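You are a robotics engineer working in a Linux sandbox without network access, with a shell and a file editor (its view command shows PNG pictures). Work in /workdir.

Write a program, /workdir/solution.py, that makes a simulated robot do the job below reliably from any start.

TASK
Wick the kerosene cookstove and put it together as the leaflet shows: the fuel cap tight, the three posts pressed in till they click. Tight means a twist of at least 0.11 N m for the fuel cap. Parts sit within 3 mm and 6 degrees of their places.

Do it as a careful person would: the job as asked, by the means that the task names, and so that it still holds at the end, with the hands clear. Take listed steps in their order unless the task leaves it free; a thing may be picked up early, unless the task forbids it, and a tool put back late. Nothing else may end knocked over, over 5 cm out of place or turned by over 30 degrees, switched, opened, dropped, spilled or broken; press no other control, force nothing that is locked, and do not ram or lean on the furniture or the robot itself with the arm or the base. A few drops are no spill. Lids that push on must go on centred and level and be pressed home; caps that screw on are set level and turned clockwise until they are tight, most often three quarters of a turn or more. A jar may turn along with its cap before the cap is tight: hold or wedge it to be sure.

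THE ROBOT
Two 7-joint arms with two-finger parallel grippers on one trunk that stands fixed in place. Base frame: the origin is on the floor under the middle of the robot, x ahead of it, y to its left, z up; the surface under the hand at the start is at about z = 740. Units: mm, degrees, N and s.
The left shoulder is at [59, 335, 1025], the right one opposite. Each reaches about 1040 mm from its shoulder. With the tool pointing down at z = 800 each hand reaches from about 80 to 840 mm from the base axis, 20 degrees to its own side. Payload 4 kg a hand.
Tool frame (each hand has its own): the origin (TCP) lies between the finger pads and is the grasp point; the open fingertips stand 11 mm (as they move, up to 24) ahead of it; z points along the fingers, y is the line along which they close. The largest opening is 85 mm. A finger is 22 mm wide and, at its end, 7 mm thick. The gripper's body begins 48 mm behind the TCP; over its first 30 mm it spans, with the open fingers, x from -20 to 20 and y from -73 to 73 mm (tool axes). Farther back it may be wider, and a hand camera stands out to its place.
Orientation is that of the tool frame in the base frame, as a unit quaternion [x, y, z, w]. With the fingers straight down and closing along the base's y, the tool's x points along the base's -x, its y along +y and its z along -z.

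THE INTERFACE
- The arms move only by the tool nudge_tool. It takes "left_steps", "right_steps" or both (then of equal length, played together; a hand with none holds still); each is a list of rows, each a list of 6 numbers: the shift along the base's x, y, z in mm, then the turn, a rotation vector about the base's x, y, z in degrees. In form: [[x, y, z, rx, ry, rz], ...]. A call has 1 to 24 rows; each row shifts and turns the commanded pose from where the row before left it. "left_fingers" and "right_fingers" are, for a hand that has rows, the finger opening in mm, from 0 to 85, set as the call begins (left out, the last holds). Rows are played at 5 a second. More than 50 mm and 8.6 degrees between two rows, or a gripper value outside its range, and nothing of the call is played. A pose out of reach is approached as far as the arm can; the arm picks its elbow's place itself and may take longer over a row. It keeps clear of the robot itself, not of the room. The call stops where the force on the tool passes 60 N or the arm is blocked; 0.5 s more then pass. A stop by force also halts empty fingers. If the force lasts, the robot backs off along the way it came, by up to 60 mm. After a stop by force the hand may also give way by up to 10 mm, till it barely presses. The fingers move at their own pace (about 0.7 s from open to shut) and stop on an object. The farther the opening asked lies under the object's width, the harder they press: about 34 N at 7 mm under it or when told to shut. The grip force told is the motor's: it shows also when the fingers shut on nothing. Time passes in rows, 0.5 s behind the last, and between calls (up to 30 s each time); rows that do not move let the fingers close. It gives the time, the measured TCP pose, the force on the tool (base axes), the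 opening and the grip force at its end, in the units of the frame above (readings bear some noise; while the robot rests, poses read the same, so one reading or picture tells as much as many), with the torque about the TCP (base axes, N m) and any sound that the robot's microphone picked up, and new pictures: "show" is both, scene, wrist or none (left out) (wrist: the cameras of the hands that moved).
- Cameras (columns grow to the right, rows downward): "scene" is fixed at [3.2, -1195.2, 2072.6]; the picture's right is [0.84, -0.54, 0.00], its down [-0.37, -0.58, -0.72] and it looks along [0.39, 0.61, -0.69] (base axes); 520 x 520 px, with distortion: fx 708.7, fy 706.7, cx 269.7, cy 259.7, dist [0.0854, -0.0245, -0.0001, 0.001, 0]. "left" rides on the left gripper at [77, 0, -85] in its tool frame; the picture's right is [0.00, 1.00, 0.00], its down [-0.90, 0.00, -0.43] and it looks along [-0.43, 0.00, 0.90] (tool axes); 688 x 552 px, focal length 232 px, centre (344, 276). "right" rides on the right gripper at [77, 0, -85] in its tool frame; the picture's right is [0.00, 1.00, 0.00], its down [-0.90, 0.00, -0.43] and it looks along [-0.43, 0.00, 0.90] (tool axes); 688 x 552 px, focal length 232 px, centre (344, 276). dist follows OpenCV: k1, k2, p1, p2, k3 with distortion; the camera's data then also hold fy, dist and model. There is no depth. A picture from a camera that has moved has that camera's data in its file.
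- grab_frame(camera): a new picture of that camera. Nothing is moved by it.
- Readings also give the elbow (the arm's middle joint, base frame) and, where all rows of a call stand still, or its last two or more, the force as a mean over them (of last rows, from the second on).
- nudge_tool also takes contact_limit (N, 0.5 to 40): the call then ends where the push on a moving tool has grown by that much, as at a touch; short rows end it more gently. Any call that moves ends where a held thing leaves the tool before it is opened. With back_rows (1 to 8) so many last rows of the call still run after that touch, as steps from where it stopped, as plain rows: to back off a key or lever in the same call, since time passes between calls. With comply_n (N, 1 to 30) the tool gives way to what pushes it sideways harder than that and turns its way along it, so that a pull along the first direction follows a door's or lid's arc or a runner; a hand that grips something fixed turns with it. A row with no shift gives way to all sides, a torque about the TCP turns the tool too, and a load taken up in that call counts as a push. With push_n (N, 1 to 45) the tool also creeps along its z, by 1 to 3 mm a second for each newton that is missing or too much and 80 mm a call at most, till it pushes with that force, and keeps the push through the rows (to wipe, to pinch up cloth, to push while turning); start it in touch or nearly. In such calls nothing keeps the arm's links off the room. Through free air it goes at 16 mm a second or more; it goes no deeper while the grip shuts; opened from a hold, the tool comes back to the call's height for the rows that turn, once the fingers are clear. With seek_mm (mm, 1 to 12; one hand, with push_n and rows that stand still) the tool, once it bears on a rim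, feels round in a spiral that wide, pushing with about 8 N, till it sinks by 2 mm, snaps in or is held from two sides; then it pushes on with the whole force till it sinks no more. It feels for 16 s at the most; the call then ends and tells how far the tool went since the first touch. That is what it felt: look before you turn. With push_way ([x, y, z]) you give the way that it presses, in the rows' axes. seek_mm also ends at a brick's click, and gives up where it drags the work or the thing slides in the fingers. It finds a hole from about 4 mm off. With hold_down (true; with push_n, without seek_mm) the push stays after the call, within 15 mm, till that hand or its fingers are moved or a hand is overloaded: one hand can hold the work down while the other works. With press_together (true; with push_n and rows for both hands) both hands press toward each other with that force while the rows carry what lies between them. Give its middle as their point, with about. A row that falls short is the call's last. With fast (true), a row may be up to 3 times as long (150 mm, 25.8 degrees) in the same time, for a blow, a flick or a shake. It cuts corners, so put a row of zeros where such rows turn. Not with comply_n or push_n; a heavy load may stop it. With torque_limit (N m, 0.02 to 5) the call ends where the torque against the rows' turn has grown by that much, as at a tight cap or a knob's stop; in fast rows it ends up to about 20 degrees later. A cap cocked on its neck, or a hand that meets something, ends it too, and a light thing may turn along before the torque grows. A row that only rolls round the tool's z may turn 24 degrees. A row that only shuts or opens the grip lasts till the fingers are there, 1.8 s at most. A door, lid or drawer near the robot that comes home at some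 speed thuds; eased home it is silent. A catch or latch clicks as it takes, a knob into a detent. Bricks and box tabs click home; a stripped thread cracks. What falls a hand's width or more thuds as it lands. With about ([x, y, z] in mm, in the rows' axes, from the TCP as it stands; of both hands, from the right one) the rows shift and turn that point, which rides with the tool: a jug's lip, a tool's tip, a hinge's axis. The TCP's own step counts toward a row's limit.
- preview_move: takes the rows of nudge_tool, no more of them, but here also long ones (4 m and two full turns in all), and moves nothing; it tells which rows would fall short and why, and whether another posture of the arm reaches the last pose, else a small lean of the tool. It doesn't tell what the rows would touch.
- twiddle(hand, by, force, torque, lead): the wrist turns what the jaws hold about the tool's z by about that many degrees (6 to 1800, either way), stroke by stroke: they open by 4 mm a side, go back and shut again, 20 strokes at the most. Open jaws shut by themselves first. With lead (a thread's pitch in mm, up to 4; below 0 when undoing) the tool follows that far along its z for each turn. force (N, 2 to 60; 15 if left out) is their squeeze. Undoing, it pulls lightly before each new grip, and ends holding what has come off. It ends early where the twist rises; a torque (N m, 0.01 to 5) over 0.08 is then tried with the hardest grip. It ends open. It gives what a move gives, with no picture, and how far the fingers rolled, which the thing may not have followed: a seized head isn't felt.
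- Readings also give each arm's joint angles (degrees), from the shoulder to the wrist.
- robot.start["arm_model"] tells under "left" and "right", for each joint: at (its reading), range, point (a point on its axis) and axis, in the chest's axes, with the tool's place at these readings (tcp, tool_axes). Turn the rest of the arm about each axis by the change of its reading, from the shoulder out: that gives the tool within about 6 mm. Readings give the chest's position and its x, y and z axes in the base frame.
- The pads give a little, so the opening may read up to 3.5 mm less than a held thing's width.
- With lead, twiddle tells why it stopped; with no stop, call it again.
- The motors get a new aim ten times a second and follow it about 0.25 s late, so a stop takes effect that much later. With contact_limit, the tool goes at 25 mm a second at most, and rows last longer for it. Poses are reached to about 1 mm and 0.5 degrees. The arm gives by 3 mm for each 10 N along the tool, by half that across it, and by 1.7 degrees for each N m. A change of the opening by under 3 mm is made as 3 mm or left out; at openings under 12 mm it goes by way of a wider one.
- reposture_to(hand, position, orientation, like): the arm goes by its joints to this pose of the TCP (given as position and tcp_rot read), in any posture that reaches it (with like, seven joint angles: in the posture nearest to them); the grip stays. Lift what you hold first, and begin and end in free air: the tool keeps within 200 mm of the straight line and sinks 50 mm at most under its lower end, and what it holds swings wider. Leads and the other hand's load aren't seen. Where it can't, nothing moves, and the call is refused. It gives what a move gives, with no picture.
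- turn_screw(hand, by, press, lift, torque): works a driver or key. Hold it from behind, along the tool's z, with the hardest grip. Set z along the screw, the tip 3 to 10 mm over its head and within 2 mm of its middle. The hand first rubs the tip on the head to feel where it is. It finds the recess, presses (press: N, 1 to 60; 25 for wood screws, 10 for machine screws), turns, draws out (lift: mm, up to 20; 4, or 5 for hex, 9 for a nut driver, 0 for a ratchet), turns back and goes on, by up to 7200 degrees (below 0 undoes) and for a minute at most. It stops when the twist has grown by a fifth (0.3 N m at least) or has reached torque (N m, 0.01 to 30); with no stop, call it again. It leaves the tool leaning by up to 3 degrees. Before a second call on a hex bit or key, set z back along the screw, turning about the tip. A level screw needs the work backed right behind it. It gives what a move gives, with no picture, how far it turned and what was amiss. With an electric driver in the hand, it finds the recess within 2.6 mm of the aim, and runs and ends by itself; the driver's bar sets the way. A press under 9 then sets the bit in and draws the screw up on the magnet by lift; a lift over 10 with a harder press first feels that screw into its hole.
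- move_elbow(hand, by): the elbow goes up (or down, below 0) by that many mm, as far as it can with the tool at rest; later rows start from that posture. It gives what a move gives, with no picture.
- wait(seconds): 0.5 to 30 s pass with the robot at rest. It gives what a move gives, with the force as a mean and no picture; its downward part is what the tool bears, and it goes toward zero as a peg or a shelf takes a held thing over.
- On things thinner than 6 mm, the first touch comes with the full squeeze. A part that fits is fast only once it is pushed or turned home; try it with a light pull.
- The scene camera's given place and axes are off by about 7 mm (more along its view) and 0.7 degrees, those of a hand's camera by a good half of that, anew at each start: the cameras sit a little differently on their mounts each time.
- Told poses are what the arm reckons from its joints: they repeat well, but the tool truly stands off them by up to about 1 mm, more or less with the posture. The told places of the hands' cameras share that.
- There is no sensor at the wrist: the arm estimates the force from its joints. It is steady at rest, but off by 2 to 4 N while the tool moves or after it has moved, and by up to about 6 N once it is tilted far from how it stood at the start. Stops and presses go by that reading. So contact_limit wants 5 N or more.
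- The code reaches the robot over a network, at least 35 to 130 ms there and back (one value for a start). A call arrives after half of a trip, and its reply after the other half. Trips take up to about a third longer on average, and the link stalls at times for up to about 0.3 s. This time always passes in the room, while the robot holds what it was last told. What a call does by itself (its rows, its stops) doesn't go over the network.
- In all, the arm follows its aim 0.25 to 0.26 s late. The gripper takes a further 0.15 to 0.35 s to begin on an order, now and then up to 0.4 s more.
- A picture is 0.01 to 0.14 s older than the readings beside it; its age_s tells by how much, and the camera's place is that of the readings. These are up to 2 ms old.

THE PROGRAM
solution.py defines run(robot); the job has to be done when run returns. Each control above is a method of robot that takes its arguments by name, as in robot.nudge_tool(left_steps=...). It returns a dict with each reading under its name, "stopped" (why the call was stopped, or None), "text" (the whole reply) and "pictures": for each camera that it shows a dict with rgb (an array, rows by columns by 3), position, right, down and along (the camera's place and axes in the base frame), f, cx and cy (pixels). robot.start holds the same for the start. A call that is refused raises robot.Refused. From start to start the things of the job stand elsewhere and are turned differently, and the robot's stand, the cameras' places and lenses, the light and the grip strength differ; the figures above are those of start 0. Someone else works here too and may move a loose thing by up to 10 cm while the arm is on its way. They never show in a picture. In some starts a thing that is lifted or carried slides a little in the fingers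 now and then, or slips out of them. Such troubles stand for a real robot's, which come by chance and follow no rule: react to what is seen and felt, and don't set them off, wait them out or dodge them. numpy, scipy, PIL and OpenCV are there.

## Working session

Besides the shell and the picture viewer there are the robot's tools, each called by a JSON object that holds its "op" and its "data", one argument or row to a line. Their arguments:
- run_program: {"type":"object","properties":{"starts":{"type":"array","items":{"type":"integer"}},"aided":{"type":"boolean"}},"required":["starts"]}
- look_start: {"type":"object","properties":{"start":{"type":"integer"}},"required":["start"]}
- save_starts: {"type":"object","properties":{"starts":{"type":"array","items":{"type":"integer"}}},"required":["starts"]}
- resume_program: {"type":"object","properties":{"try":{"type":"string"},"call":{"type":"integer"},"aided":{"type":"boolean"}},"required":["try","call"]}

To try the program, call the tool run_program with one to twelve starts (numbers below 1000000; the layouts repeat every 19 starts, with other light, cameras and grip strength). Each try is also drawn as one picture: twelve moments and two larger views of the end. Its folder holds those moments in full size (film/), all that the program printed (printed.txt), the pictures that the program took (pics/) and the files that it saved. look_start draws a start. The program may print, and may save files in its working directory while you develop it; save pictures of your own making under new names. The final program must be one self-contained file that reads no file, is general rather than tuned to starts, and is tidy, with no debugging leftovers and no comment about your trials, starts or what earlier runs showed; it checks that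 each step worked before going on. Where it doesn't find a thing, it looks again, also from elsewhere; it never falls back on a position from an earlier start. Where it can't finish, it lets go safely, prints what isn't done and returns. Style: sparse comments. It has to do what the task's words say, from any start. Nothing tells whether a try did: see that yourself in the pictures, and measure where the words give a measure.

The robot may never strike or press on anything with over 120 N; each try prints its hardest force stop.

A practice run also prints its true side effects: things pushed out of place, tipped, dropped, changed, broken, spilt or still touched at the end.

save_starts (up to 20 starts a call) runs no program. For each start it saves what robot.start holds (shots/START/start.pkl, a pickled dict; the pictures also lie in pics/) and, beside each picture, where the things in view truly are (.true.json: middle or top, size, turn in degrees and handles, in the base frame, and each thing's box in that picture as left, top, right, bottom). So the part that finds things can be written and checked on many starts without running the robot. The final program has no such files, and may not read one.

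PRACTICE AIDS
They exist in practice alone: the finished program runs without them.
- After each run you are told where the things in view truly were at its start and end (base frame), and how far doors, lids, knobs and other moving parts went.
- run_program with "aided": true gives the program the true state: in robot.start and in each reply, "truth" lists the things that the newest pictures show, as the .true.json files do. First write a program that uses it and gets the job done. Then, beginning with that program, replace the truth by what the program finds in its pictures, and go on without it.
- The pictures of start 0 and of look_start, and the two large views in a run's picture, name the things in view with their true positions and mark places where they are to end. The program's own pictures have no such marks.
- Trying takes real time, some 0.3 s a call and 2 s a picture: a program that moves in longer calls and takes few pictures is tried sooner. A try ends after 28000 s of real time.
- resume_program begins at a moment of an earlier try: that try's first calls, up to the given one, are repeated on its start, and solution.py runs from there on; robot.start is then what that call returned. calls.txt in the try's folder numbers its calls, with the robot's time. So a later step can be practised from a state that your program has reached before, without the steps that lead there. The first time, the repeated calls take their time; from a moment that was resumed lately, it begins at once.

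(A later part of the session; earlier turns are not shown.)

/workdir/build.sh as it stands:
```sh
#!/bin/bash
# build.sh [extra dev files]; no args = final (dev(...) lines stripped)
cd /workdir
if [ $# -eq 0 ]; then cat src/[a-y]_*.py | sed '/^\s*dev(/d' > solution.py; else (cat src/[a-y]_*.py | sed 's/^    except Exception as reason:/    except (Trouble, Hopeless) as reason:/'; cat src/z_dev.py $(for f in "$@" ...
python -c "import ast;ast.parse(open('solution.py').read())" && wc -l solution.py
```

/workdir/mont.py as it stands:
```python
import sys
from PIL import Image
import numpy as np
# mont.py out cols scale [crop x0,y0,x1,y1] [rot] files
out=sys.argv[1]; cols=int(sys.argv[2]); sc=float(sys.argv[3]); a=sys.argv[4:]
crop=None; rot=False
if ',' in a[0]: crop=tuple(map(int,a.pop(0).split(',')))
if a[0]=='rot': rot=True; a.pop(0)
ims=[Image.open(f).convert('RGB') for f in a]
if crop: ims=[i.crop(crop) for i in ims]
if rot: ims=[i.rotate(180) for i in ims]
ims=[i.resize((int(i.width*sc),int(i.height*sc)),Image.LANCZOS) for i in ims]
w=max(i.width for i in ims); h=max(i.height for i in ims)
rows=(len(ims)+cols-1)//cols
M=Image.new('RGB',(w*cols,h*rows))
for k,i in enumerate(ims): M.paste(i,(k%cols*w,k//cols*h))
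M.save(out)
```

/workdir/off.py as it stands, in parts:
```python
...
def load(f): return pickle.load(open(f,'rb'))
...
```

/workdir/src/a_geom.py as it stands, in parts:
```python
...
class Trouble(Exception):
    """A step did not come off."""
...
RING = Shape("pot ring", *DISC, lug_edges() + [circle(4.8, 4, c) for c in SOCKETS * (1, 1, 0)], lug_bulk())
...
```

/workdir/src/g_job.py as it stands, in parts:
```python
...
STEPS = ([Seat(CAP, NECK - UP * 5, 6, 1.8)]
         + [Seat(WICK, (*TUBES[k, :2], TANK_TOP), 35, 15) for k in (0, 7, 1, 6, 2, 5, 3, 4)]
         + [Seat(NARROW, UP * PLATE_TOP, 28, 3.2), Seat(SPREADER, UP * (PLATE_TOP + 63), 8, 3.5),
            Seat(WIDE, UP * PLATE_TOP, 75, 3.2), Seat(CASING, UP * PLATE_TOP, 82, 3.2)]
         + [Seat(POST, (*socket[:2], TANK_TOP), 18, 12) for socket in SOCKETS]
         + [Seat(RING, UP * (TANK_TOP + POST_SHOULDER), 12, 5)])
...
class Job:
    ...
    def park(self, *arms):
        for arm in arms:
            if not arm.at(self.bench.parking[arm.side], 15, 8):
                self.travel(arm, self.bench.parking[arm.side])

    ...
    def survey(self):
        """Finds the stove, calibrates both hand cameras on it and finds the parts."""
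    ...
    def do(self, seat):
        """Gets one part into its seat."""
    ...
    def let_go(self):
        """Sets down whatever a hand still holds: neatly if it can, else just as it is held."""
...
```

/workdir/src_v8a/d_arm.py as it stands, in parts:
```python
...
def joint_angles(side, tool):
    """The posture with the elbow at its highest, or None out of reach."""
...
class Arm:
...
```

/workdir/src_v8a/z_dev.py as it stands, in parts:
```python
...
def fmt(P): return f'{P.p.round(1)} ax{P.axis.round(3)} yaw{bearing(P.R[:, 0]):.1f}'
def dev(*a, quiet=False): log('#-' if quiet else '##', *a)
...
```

View /workdir/runs/044_start228/film.png

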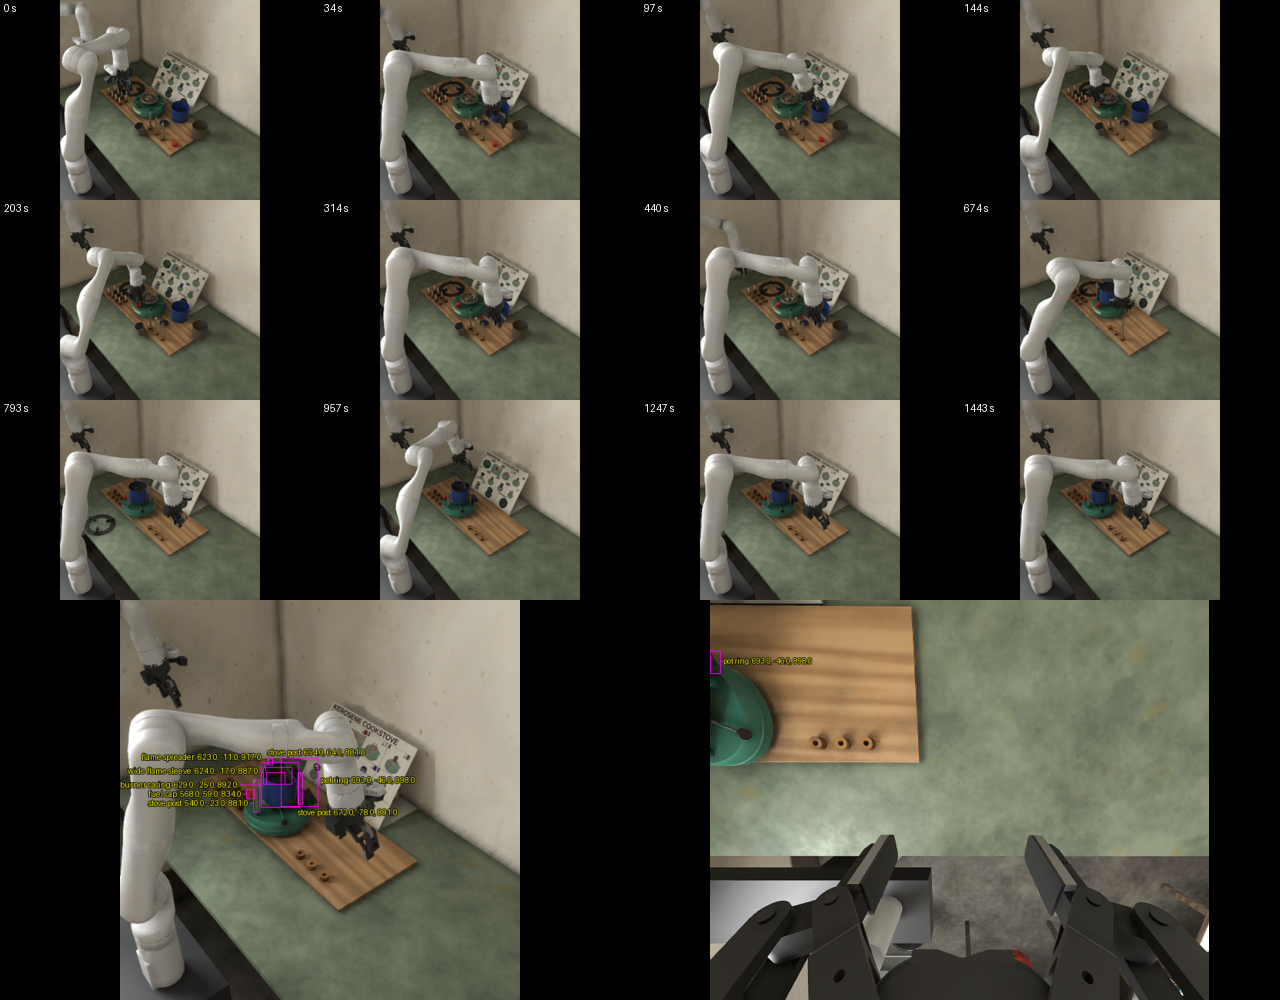

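```bash
cd /workdir; ls runs/044_start228/ runs/044_start228/film; grep -n -v -E 'nudge_tool|grab_frame' runs/044_start228/calls.txt | tail -30; ls runs/044_start228/pics | grep png | awk -F_ '$1>380 && $1<600' | tr '\n' ' '
```

```text
runs/044_start228/:
calls.txt
film
film.png
pics
printed.txt
solution.py

runs/044_start228/film:
00_0s.png
01_34s.png
02_97s.png
03_144s.png
04_203s.png
05_314s.png
06_440s.png
07_674s.png
08_793s.png
09_957s.png
10_1247s.png
11_1443s.png
32:32 55.5 s move_elbow
190:190 319.5 s move_elbow
208:208 350.7 s move_elbow
247:247 410.5 s move_elbow
268:268 441.5 s move_elbow
375:375 612.4 s move_elbow
422:422 675.7 s move_elbow
460:460 738.5 s reposture_to
487:487 813.7 s move_elbow
382_right.png 385_right.png 392_right.png 401_right.png 404_right.png 411_right.png 419_right.png 423_right.png 432_right.png 447_right.png 455_right.png 472_right.png 479_right.png 495_left.png 503_left.png 520_left.png 522_left.png 524_left.png 526_left.png 531_right.png 540_right.png 547_right.png 549_right.png 553_right.png 555_right.png 558_right.png 560_right.png 565_left.png 567_left.png 570_left.png 572_left.png 577_right.png 579_right.png 581_right.png 583_right.png 588_right.png 590_right.png 592_right.png 594_right.png 599_left.png 
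```

```bash
cd /workdir && sed -n '428,520p' runs/044_start228/calls.txt | tr '\n' ';'; P=runs/044_start228/pics; python mont.py v/a.png 3 0.66 $P/{432,447,455,472,479}_right.png $P/{495,503,520}_left.png $P/{531,540}_right.png runs/044_start228/film/0{7,8}*.png; for n in 432_right 447_right 455_right 472_right 479_right 495_left 503_left; do python -c "
import json;d=json.load(open('$P/$n.json'));print('$n',d['position'],d['along'])"; done
```

```text
428 684.3 s nudge_tool;429 686.1 s nudge_tool;430 687.6 s nudge_tool;431 687.7 s grab_frame;432 689.3 s nudge_tool;433 692.6 s nudge_tool;434 693.4 s nudge_tool;435 694.2 s nudge_tool;436 695.0 s nudge_tool;437 696.0 s nudge_tool;438 696.9 s nudge_tool;439 697.7 s nudge_tool;440 698.9 s nudge_tool;441 700.1 s nudge_tool;442 701.1 s nudge_tool;443 705.2 s nudge_tool;444 708.7 s nudge_tool;445 711.2 s nudge_tool;446 711.4 s grab_frame;447 712.2 s nudge_tool;448 715.2 s nudge_tool;449 716.0 s nudge_tool;450 717.5 s nudge_tool;451 719.5 s nudge_tool;452 721.9 s nudge_tool;453 723.1 s nudge_tool;454 723.2 s grab_frame;455 725.2 s nudge_tool;456 727.4 s nudge_tool;457 728.8 s nudge_tool;458 730.0 s nudge_tool;459 735.2 s nudge_tool;460 738.5 s reposture_to;461 744.3 s nudge_tool;462 745.2 s nudge_tool;463 747.1 s nudge_tool;464 748.8 s nudge_tool;465 750.5 s nudge_tool;466 752.3 s nudge_tool;467 755.6 s nudge_tool;468 757.8 s nudge_tool;469 758.8 s nudge_tool;470 758.9 s grab_frame;471 760.1 s nudge_tool;472 760.2 s grab_frame;473 762.2 s nudge_tool;474 762.3 s grab_frame;475 764.1 s nudge_tool;476 764.2 s grab_frame;477 792.6 s nudge_tool;478 797.3 s nudge_tool;479 799.9 s nudge_tool;480 800.0 s grab_frame;481 800.8 s nudge_tool;482 801.6 s nudge_tool;483 804.7 s nudge_tool;484 805.9 s nudge_tool;485 807.9 s nudge_tool;486 811.1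 s nudge_tool;487 813.7 s move_elbow;488 814.8 s nudge_tool;489 814.9 s grab_frame;490 817.3 s nudge_tool;491 818.1 s nudge_tool;492 820.7 s nudge_tool;493 822.8 s nudge_tool;494 824.0 s nudge_tool;495 824.9 s nudge_tool;496 825.0 s grab_frame;497 826.1 s nudge_tool;498 826.2 s grab_frame;499 829.8 s nudge_tool;500 830.8 s nudge_tool;501 831.7 s nudge_tool;502 831.8 s grab_frame;503 833.0 s nudge_tool;504 833.1 s grab_frame;505 834.4 s nudge_tool;506 834.5 s grab_frame;507 835.7 s nudge_tool;508 835.8 s grab_frame;509 868.7 s nudge_tool;510 871.6 s nudge_tool;511 873.4 s nudge_tool;512 874.5 s nudge_tool;513 874.6 s grab_frame;514 876.4 s nudge_tool;515 876.5 s grab_frame;516 878.3 s nudge_tool;517 878.4 s grab_frame;518 880.4 s nudge_tool;519 880.5 s grab_frame;520 912.5 s nudge_tool;432_right [776.5, -54.5, 1088.5] [0.0423, 0.0074, -0.999]
447_right [588.1, -303.0, 1033.6] [-0.1299, 0.1291, -0.983]
455_right [678.3, 0.3, 1077.1] [-0.1768, 0.0446, -0.9832]
472_right [587.0, -316.1, 1034.8] [-0.1323, -0.1258, -0.9832]
479_right [677.2, -119.2, 1077.3] [-0.1745, -0.0523, -0.9833]
495_left [729.8, 183.5, 942.5] [0.0774, -0.1265, -0.9889]
503_left [705.0, -112.4, 1110.0] [0.0721, -0.1228, -0.9899]
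```

View /workdir/v/a.png

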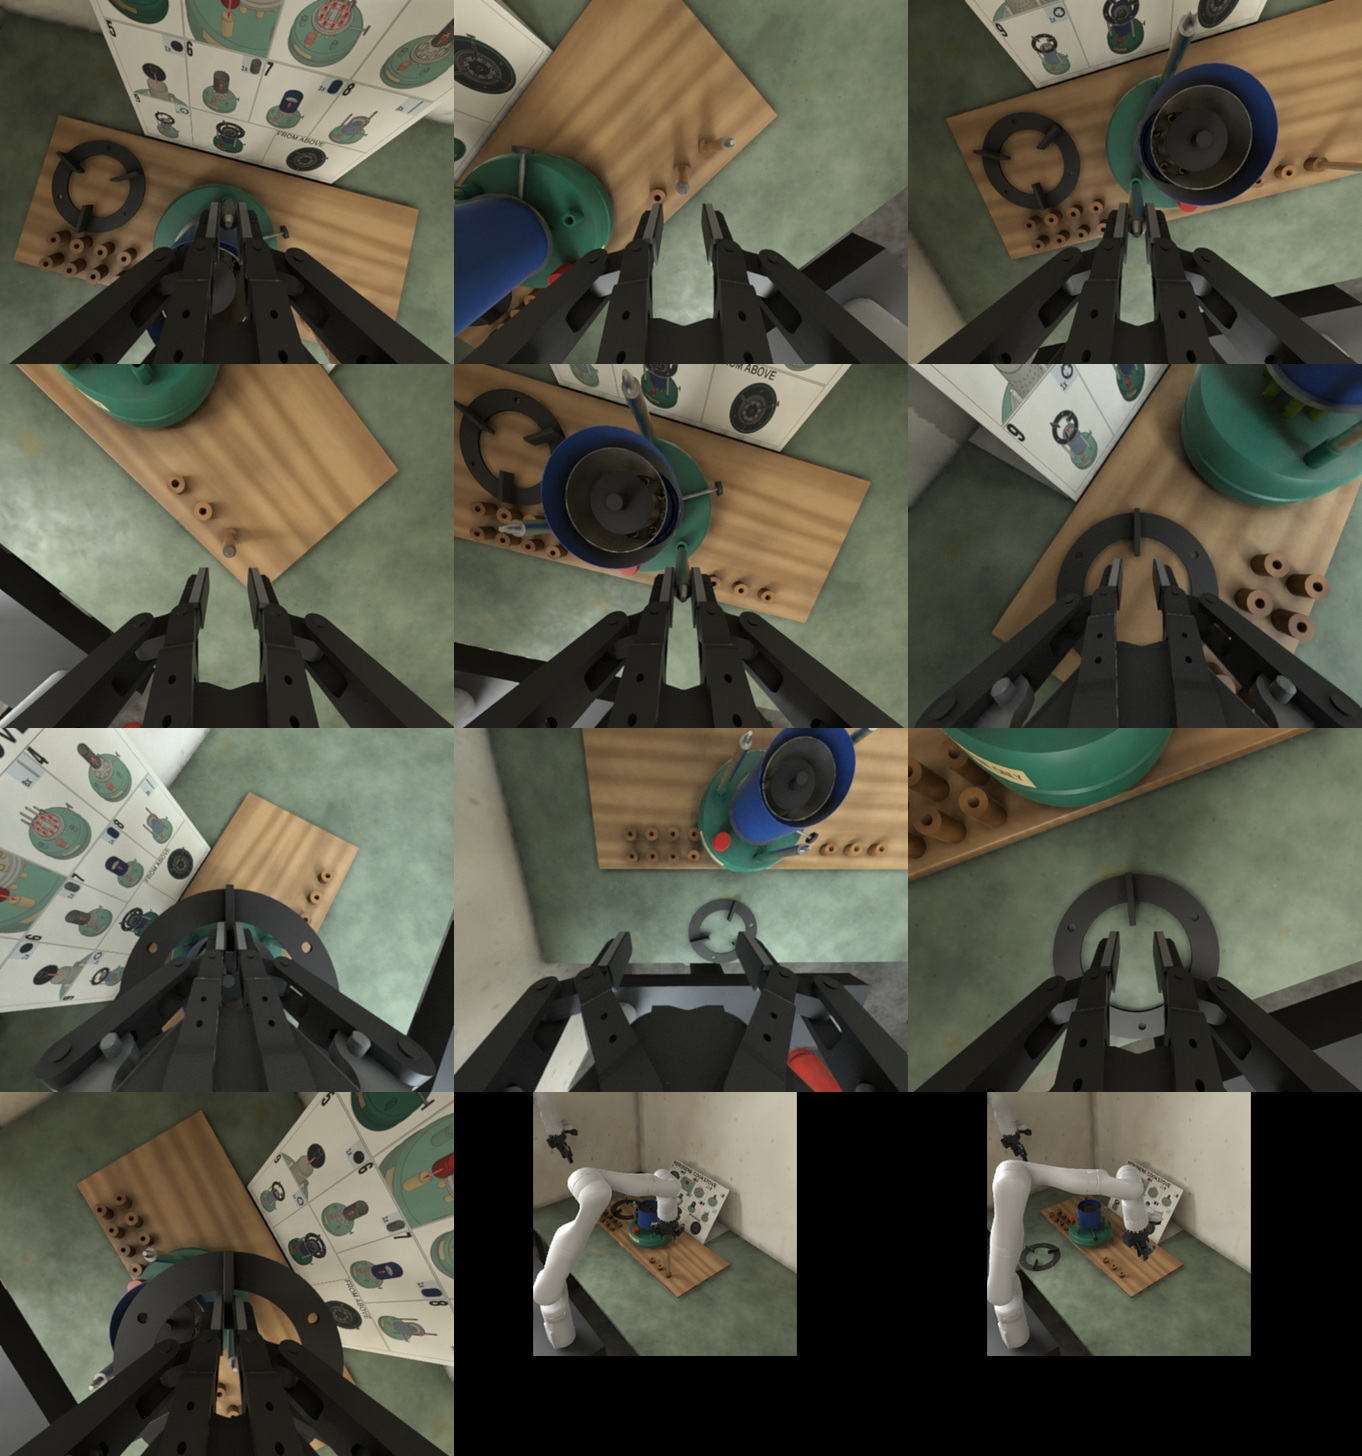

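```bash
cd /workdir && ./build.sh dev
```

```text
1885 solution.py
```

{"op": "run_program", "data": {
  "starts": [228,226],
  "aided": true
}}

```text
start 228: the program ran to its end; ended at 708 s after 444 calls; force stops 0; side effects: none; picture: runs/045_start228/film.png
truly, at the start (base frame, mm): cotton wick middle [595.0, 105.0, 781.0], turned -90.0 degrees; cotton wick middle [595.0, 153.0, 781.0], turned -90.0 degrees; cotton wick middle [595.0, 201.0, 781.0], turned -90.0 degrees; cotton wick middle [595.0, 249.0, 781.0], turned -90.0 degrees; cotton wick middle [547.0, 105.0, 781.0], turned -90.0 degrees; cotton wick middle [547.0, 153.0, 781.0], turned -90.0 degrees; cotton wick middle [547.0, 201.0, 781.0], turned -90.0 degrees; cotton wick middle [547.0, 249.0, 781.0], turned -90.0 degrees; narrow flame sleeve middle [497.0, -213.0, 782.0], turned -106.0 degrees; flame spreader middle [659.0, -239.0, 764.0], turned -8.0 degrees; wide flame sleeve middle [760.0, -450.0, 793.0], turned 65.0 degrees; burner casing middle [778.0, -255.0, 799.0], turned -90.0 degrees; pot ring middle [715.0, 209.0, 764.0], turned -89.0 degrees; fuel cap middle [591.0, -420.0, 761.0], turned -116.0 degrees; stove post middle [565.0, -220.0, 820.0], turned -90.0 degrees; stove post middle [565.0, -280.0, 820.0], turned -90.0 degrees
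truly, at the end (base frame, mm): cotton wick middle [701.0, -85.0, 841.0], turned -88.0 degrees; narrow flame sleeve middle [675.0, -59.0, 877.0], turned -123.0 degrees; flame spreader middle [675.0, -59.0, 917.0], turned 82.0 degrees; wide flame sleeve middle [676.0, -60.0, 883.0], turned 95.0 degrees; burner casing middle [675.0, -60.0, 889.0], turned -42.0 degrees; pot ring middle [676.0, -60.0, 949.0], turned -90.0 degrees; fuel cap middle [585.0, -60.0, 834.0], turned 3.0 degrees; stove post middle [758.0, -60.0, 881.0], turned -133.0 degrees; stove post middle [634.0, 12.0, 881.0], turned -56.0 degrees; stove post middle [633.0, -132.0, 881.0], turned -124.0 degrees

start 226: the program ran to its end; ended at 731 s after 472 calls; force stops 0; side effects: none; picture: runs/045_start226/film.png
truly, at the start (base frame, mm): cotton wick middle [645.0, 155.0, 781.0], turned -90.0 degrees; cotton wick middle [645.0, 203.0, 781.0], turned -90.0 degrees; cotton wick middle [645.0, 251.0, 781.0], turned -90.0 degrees; cotton wick middle [645.0, 299.0, 781.0], turned -90.0 degrees; cotton wick middle [597.0, 155.0, 781.0], turned -90.0 degrees; cotton wick middle [597.0, 203.0, 781.0], turned -90.0 degrees; cotton wick middle [597.0, 251.0, 781.0], turned -90.0 degrees; cotton wick middle [597.0, 299.0, 781.0], turned -90.0 degrees; narrow flame sleeve middle [673.0, -256.0, 787.0], turned -128.0 degrees; flame spreader middle [556.0, -338.0, 760.0], turned -92.0 degrees; wide flame sleeve middle [659.0, -424.0, 791.0], turned -104.0 degrees; burner casing middle [828.0, -205.0, 799.0], turned -90.0 degrees; pot ring middle [785.0, 250.0, 764.0], turned -90.0 degrees; fuel cap middle [575.0, -218.0, 761.0], turned -91.0 degrees; stove post middle [615.0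, -170.0, 820.0], turned -90.0 degrees; stove post middle [615.0, -230.0, 820.0], turned -90.0 degrees
truly, at the end (base frame, mm): cotton wick middle [751.0, -35.0, 841.0], turned -106.0 degrees; narrow flame sleeve middle [725.0, -10.0, 877.0], turned -99.0 degrees; flame spreader middle [725.0, -9.0, 917.0], turned 148.0 degrees; wide flame sleeve middle [726.0, -10.0, 883.0], turned -120.0 degrees; burner casing middle [725.0, -10.0, 889.0], turned -26.0 degrees; pot ring middle [726.0, -10.0, 949.0], turned -90.0 degrees; fuel cap middle [635.0, -10.0, 834.0], turned 98.0 degrees; stove post middle [808.0, -10.0, 881.0], turned -61.0 degrees; stove post middle [684.0, 62.0, 881.0], turned -149.0 degrees; stove post middle [684.0, -82.0, 881.0], turned -27.0 degrees
```

```bash
cd /workdir; ./build.sh; for s in 228 226; do echo == $s; grep -E '^## (stove|plan)' runs/045_start$s/log.txt | awk '/plan/{n=$3" "$4;next}{print n, $3,$4,$5,$6,$7}' | cut -c1-70 | tr '\n' ';'; echo; done; echo; cat runs/0[3-4]*_start*/log.txt 2>/dev/null | grep -E '^## (stove|plan)' | awk '/plan/{n=$3;next}{split($3,a,"/"); if (a[1]<0.42 && a[2]>=25) print n, $3,$4,$5,$6,$7}' | head -40
```

```text
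1828 solution.py
== 228
fuel cap 0.73/143 [-0.4 -0.2 0. ];wick ('right', 0.79/98 [-0.2 -0.1 0. ];wick ('right', 0.82/142 [-0. -0.1 0. ];wick ('left', 0.76/122 [-0.1 -0.1 0. ];wick ('left', 0.78/97 [-0.4 -0.2 0. ];wick ('left', 0.77/147 [-0.4 -0.3 0. ];wick ('left', 0.79/137 [-0.5 -0.1 0. ];wick ('left', 0.78/171 [-0.9 -0.3 0. ];wick ('left', 0.72/139 [ 0.4 -0.2 0.;narrow flame 0.74/111 [-0.6 -0.1 0. ];flame spreader 0.77/103 [ 0.1 -0.1 0.;wide flame 0.70/138 [ 0.4 -0.1 0.;burner casing 0.47/53 [ 0.4 -0.5 0.;stove post 0.39/20 [-0.4 0.3 0. ];stove post 0.53/40 [-0.3 0.2 0. ];stove post 0.52/39 [-0.5 0.3 0. ];pot ring 0.26/24 [0.4 0. 0. ];
== 226
fuel cap 0.50/142 [-0. 0.1 0. ];wick ('right', 0.80/63 [-0.3 -0.1 0. ];wick ('right', 0.76/126 [ 0.2 -0.3 0.;wick ('left', 0.80/125 [0.1 0.4 0. ];wick ('left', 0.82/88 [-0. 0.1 0. ];wick ('left', 0.81/150 [-0. 0.2 0. ];wick ('left', 0.79/142 [-0.2 0.2 0. ];wick ('left', 0.82/168 [-0.4 0.4 0. ];wick ('left', 0.79/143 [0.1 0.3 0. ];narrow flame 0.74/113 [-0.3 -0.3 0. ];flame spreader 0.79/108 [0.1 0.3 0. ];wide flame 0.70/99 [-0.1 0. 0. ];burner casing 0.55/59 [ 0.7 -0.5 0.;stove post 0.43/9 [ 0.6 -0.8 0.;stove post 0.59/31 [-0.3 0.2 0. ];stove post 0.53/40 [-0.4 -0.3 0. ];pot ring 0.28/24 [0.7 0.1 0. ];

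stove 0.38/28 [0.1 0.4 0. ]
```

```bash
cd /workdir && cat > x_alarm.py <<'EOF'


_check = Job.check_stove; _ONCE = [1]
def _alarm(self, arm, view):
    if arm.load.shape is RING and _ONCE[0]:
        _ONCE[0] = 0; dev('ALARM'); self.let_go(); raise Trouble('alarm')
    return _check(self, arm, view)
Job.check_stove = _alarm
_glide = Arm.glide
def _devglide(self, goal, ceiling, fingers=None):
    dev('glide to', fmt(goal), 'ceil', round(ceiling), joint_angles(self.side, goal).round(), quiet=True); ok = _glide(self, goal, ceiling, fingers)
    dev('glide', ok, quiet=ok); return ok
Arm.glide = _devglide
def run(robot):
    job = Job(robot); job.survey()
    try:
        for seat in STEPS[9:10] + STEPS[12:]: job.do(seat)
    except Hopeless as e: print('HOPELESS', e)
    job.let_go(); job.park(*job.arms)
EOF
cat runs/0*_start*/log.txt 2>/dev/null | grep -E '^## stove [0-9]' | awk '{split($3,a,"/"); print (a[1]-0.3)*a[2], $3,$4,$5,$6,$7}' | sort -n | head -30; cat runs/0*_start*/log.txt 2>/dev/null | grep -c -E '^## stove [0-9]'; ./build.sh x_alarm.py
```

```text
-3.3 0.20/33 [-1.5 0.3 0. ]
-2.56 0.14/16 [-0.6 -0.1 0. ]
-1.65 0.19/15 [-0.1 0.3 0. ]
-1.61 0.07/7 [-0. -0. 0.] 
-1.5 0.20/15 [-0.8 0.1 0. ]
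-1.16 0.26/29 [-0.7 0.2 0. ]
-0.96 0.22/12 [ 0.1 -0.1 0.
-0.96 0.26/24 [0.4 0. 0. ]
-0.84 0.23/12 [-0.8 -0.2 0. ]
-0.72 0.21/8 [ 0.1 -0.1 0.
-0.48 0.24/8 [-0. -0.4 0. ]
-0.48 0.28/24 [0.7 0.1 0. ]
-0.32 0.26/8 [-0.2 0.1 0. ]
-0.3 0.27/10 [ 0.3 -0.3 0.
-0.19 0.11/1 [0.1 0.1 0. ]
-0.18 0.12/1 [675.9 89.1 752. ]
-0.15 0.27/5 [-0.3 0.1 0. ]
0 0.00/0 [ 624.7 -110.3 752.
0 0.00/0 [ 625.7 -110.2 752.
0 0.00/0 [0. 0. 0.] 
0 0.00/0 [0. 0. 0.] 
0 0.00/0 [0. 0. 0.] 
0 0.00/0 [0. 0. 0.] 
0 0.00/0 [0. 0. 0.] 
0 0.00/0 [0. 0. 0.] 
0 0.00/0 [0. 0. 0.] 
0 0.00/0 [0. 0. 0.] 
0 0.00/0 [0. 0. 0.] 
0 0.00/0 [0. 0. 0.] 
0 0.00/0 [674.5 39.6 752. ]
958
1904 solution.py
```

{"op": "run_program", "data": {
  "starts": [228],
  "aided": true
}}

```text
start 228: the program crashed; ended at 290 s after 186 calls; force stops 0; side effects: ks ring is still touched; picture: runs/046_start228/film.png
truly, at the start (base frame, mm): cotton wick middle [595.0, 105.0, 781.0], turned -90.0 degrees; cotton wick middle [595.0, 153.0, 781.0], turned -90.0 degrees; cotton wick middle [595.0, 201.0, 781.0], turned -90.0 degrees; cotton wick middle [595.0, 249.0, 781.0], turned -90.0 degrees; cotton wick middle [547.0, 105.0, 781.0], turned -90.0 degrees; cotton wick middle [547.0, 153.0, 781.0], turned -90.0 degrees; cotton wick middle [547.0, 201.0, 781.0], turned -90.0 degrees; cotton wick middle [547.0, 249.0, 781.0], turned -90.0 degrees; narrow flame sleeve middle [497.0, -213.0, 782.0], turned -106.0 degrees; flame spreader middle [659.0, -239.0, 764.0], turned -8.0 degrees; wide flame sleeve middle [760.0, -450.0, 793.0], turned 65.0 degrees; burner casing middle [778.0, -255.0, 799.0], turned -90.0 degrees; pot ring middle [715.0, 209.0, 764.0], turned -89.0 degrees; fuel cap middle [591.0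, -420.0, 761.0], turned -116.0 degrees; stove post middle [565.0, -220.0, 820.0], turned -90.0 degrees; stove post middle [565.0, -280.0, 820.0], turned -90.0 degrees
truly, at the end (base frame, mm): cotton wick middle [595.0, 105.0, 781.0], turned -90.0 degrees; cotton wick middle [595.0, 153.0, 781.0], turned -90.0 degrees; cotton wick middle [595.0, 201.0, 781.0], turned -90.0 degrees; cotton wick middle [595.0, 249.0, 781.0], turned -90.0 degrees; cotton wick middle [547.0, 105.0, 781.0], turned -90.0 degrees; cotton wick middle [547.0, 153.0, 781.0], turned -90.0 degrees; cotton wick middle [547.0, 201.0, 781.0], turned -90.0 degrees; cotton wick middle [547.0, 249.0, 781.0], turned -90.0 degrees; narrow flame sleeve middle [675.0, -59.0, 877.0], turned -125.0 degrees; flame spreader middle [659.0, -239.0, 764.0], turned -8.0 degrees; wide flame sleeve middle [760.0, -450.0, 793.0], turned 65.0 degrees; burner casing middle [675.0, -60.0, 889.0], turned -56.0 degrees; pot ring middle [677.0, -61.0, 978.0], turned -90.0 degrees; fuel cap middle [591.0, -420.0, 761.0], turned -116.0 degrees; stove post middle [758.0, -60.0, 881.0], turned -133.0 degrees; stove post middle [634.0, 12.0, 881.0], turned -53.0 degrees
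Traceback (most recent call last):
  File "solution.py", line 1902, in run
    for seat in STEPS[9:10] + STEPS[12:]: job.do(seat)
                                          ~~~~~~^^^^^^
  File "solution.py", line 1799, in do
    return self.install(thing, move, seat)
           ~~~~~~~~~~~~^^^^^^^^^^^^^^^^^^^
  File "solution.py", line 1707, in install
    self.carry(arm, pose, seat)
    ~~~~~~~~~~^^^^^^^^^^^^^^^^^
  File "solution.py", line 1698, in carry
    self.check_stove(arm, view)
    ~~~~~~~~~~~~~~~~^^^^^^^^^^^
  File "solution.py", line 1891, in _alarm
    _ONCE[0] = 0; dev('ALARM'); self.let_go(); raise Trouble('alarm')
                                ~~~~~~~~~~~^^
  File "solution.py", line 1822, in let_go
    spot, opening = self.bench.free_spots(thing)[0], arm.load.grasp.opening
                    ~~~~~~~~~~~~~~~~~~~~~~~~~~~~^^^
IndexError: list index out of range
```

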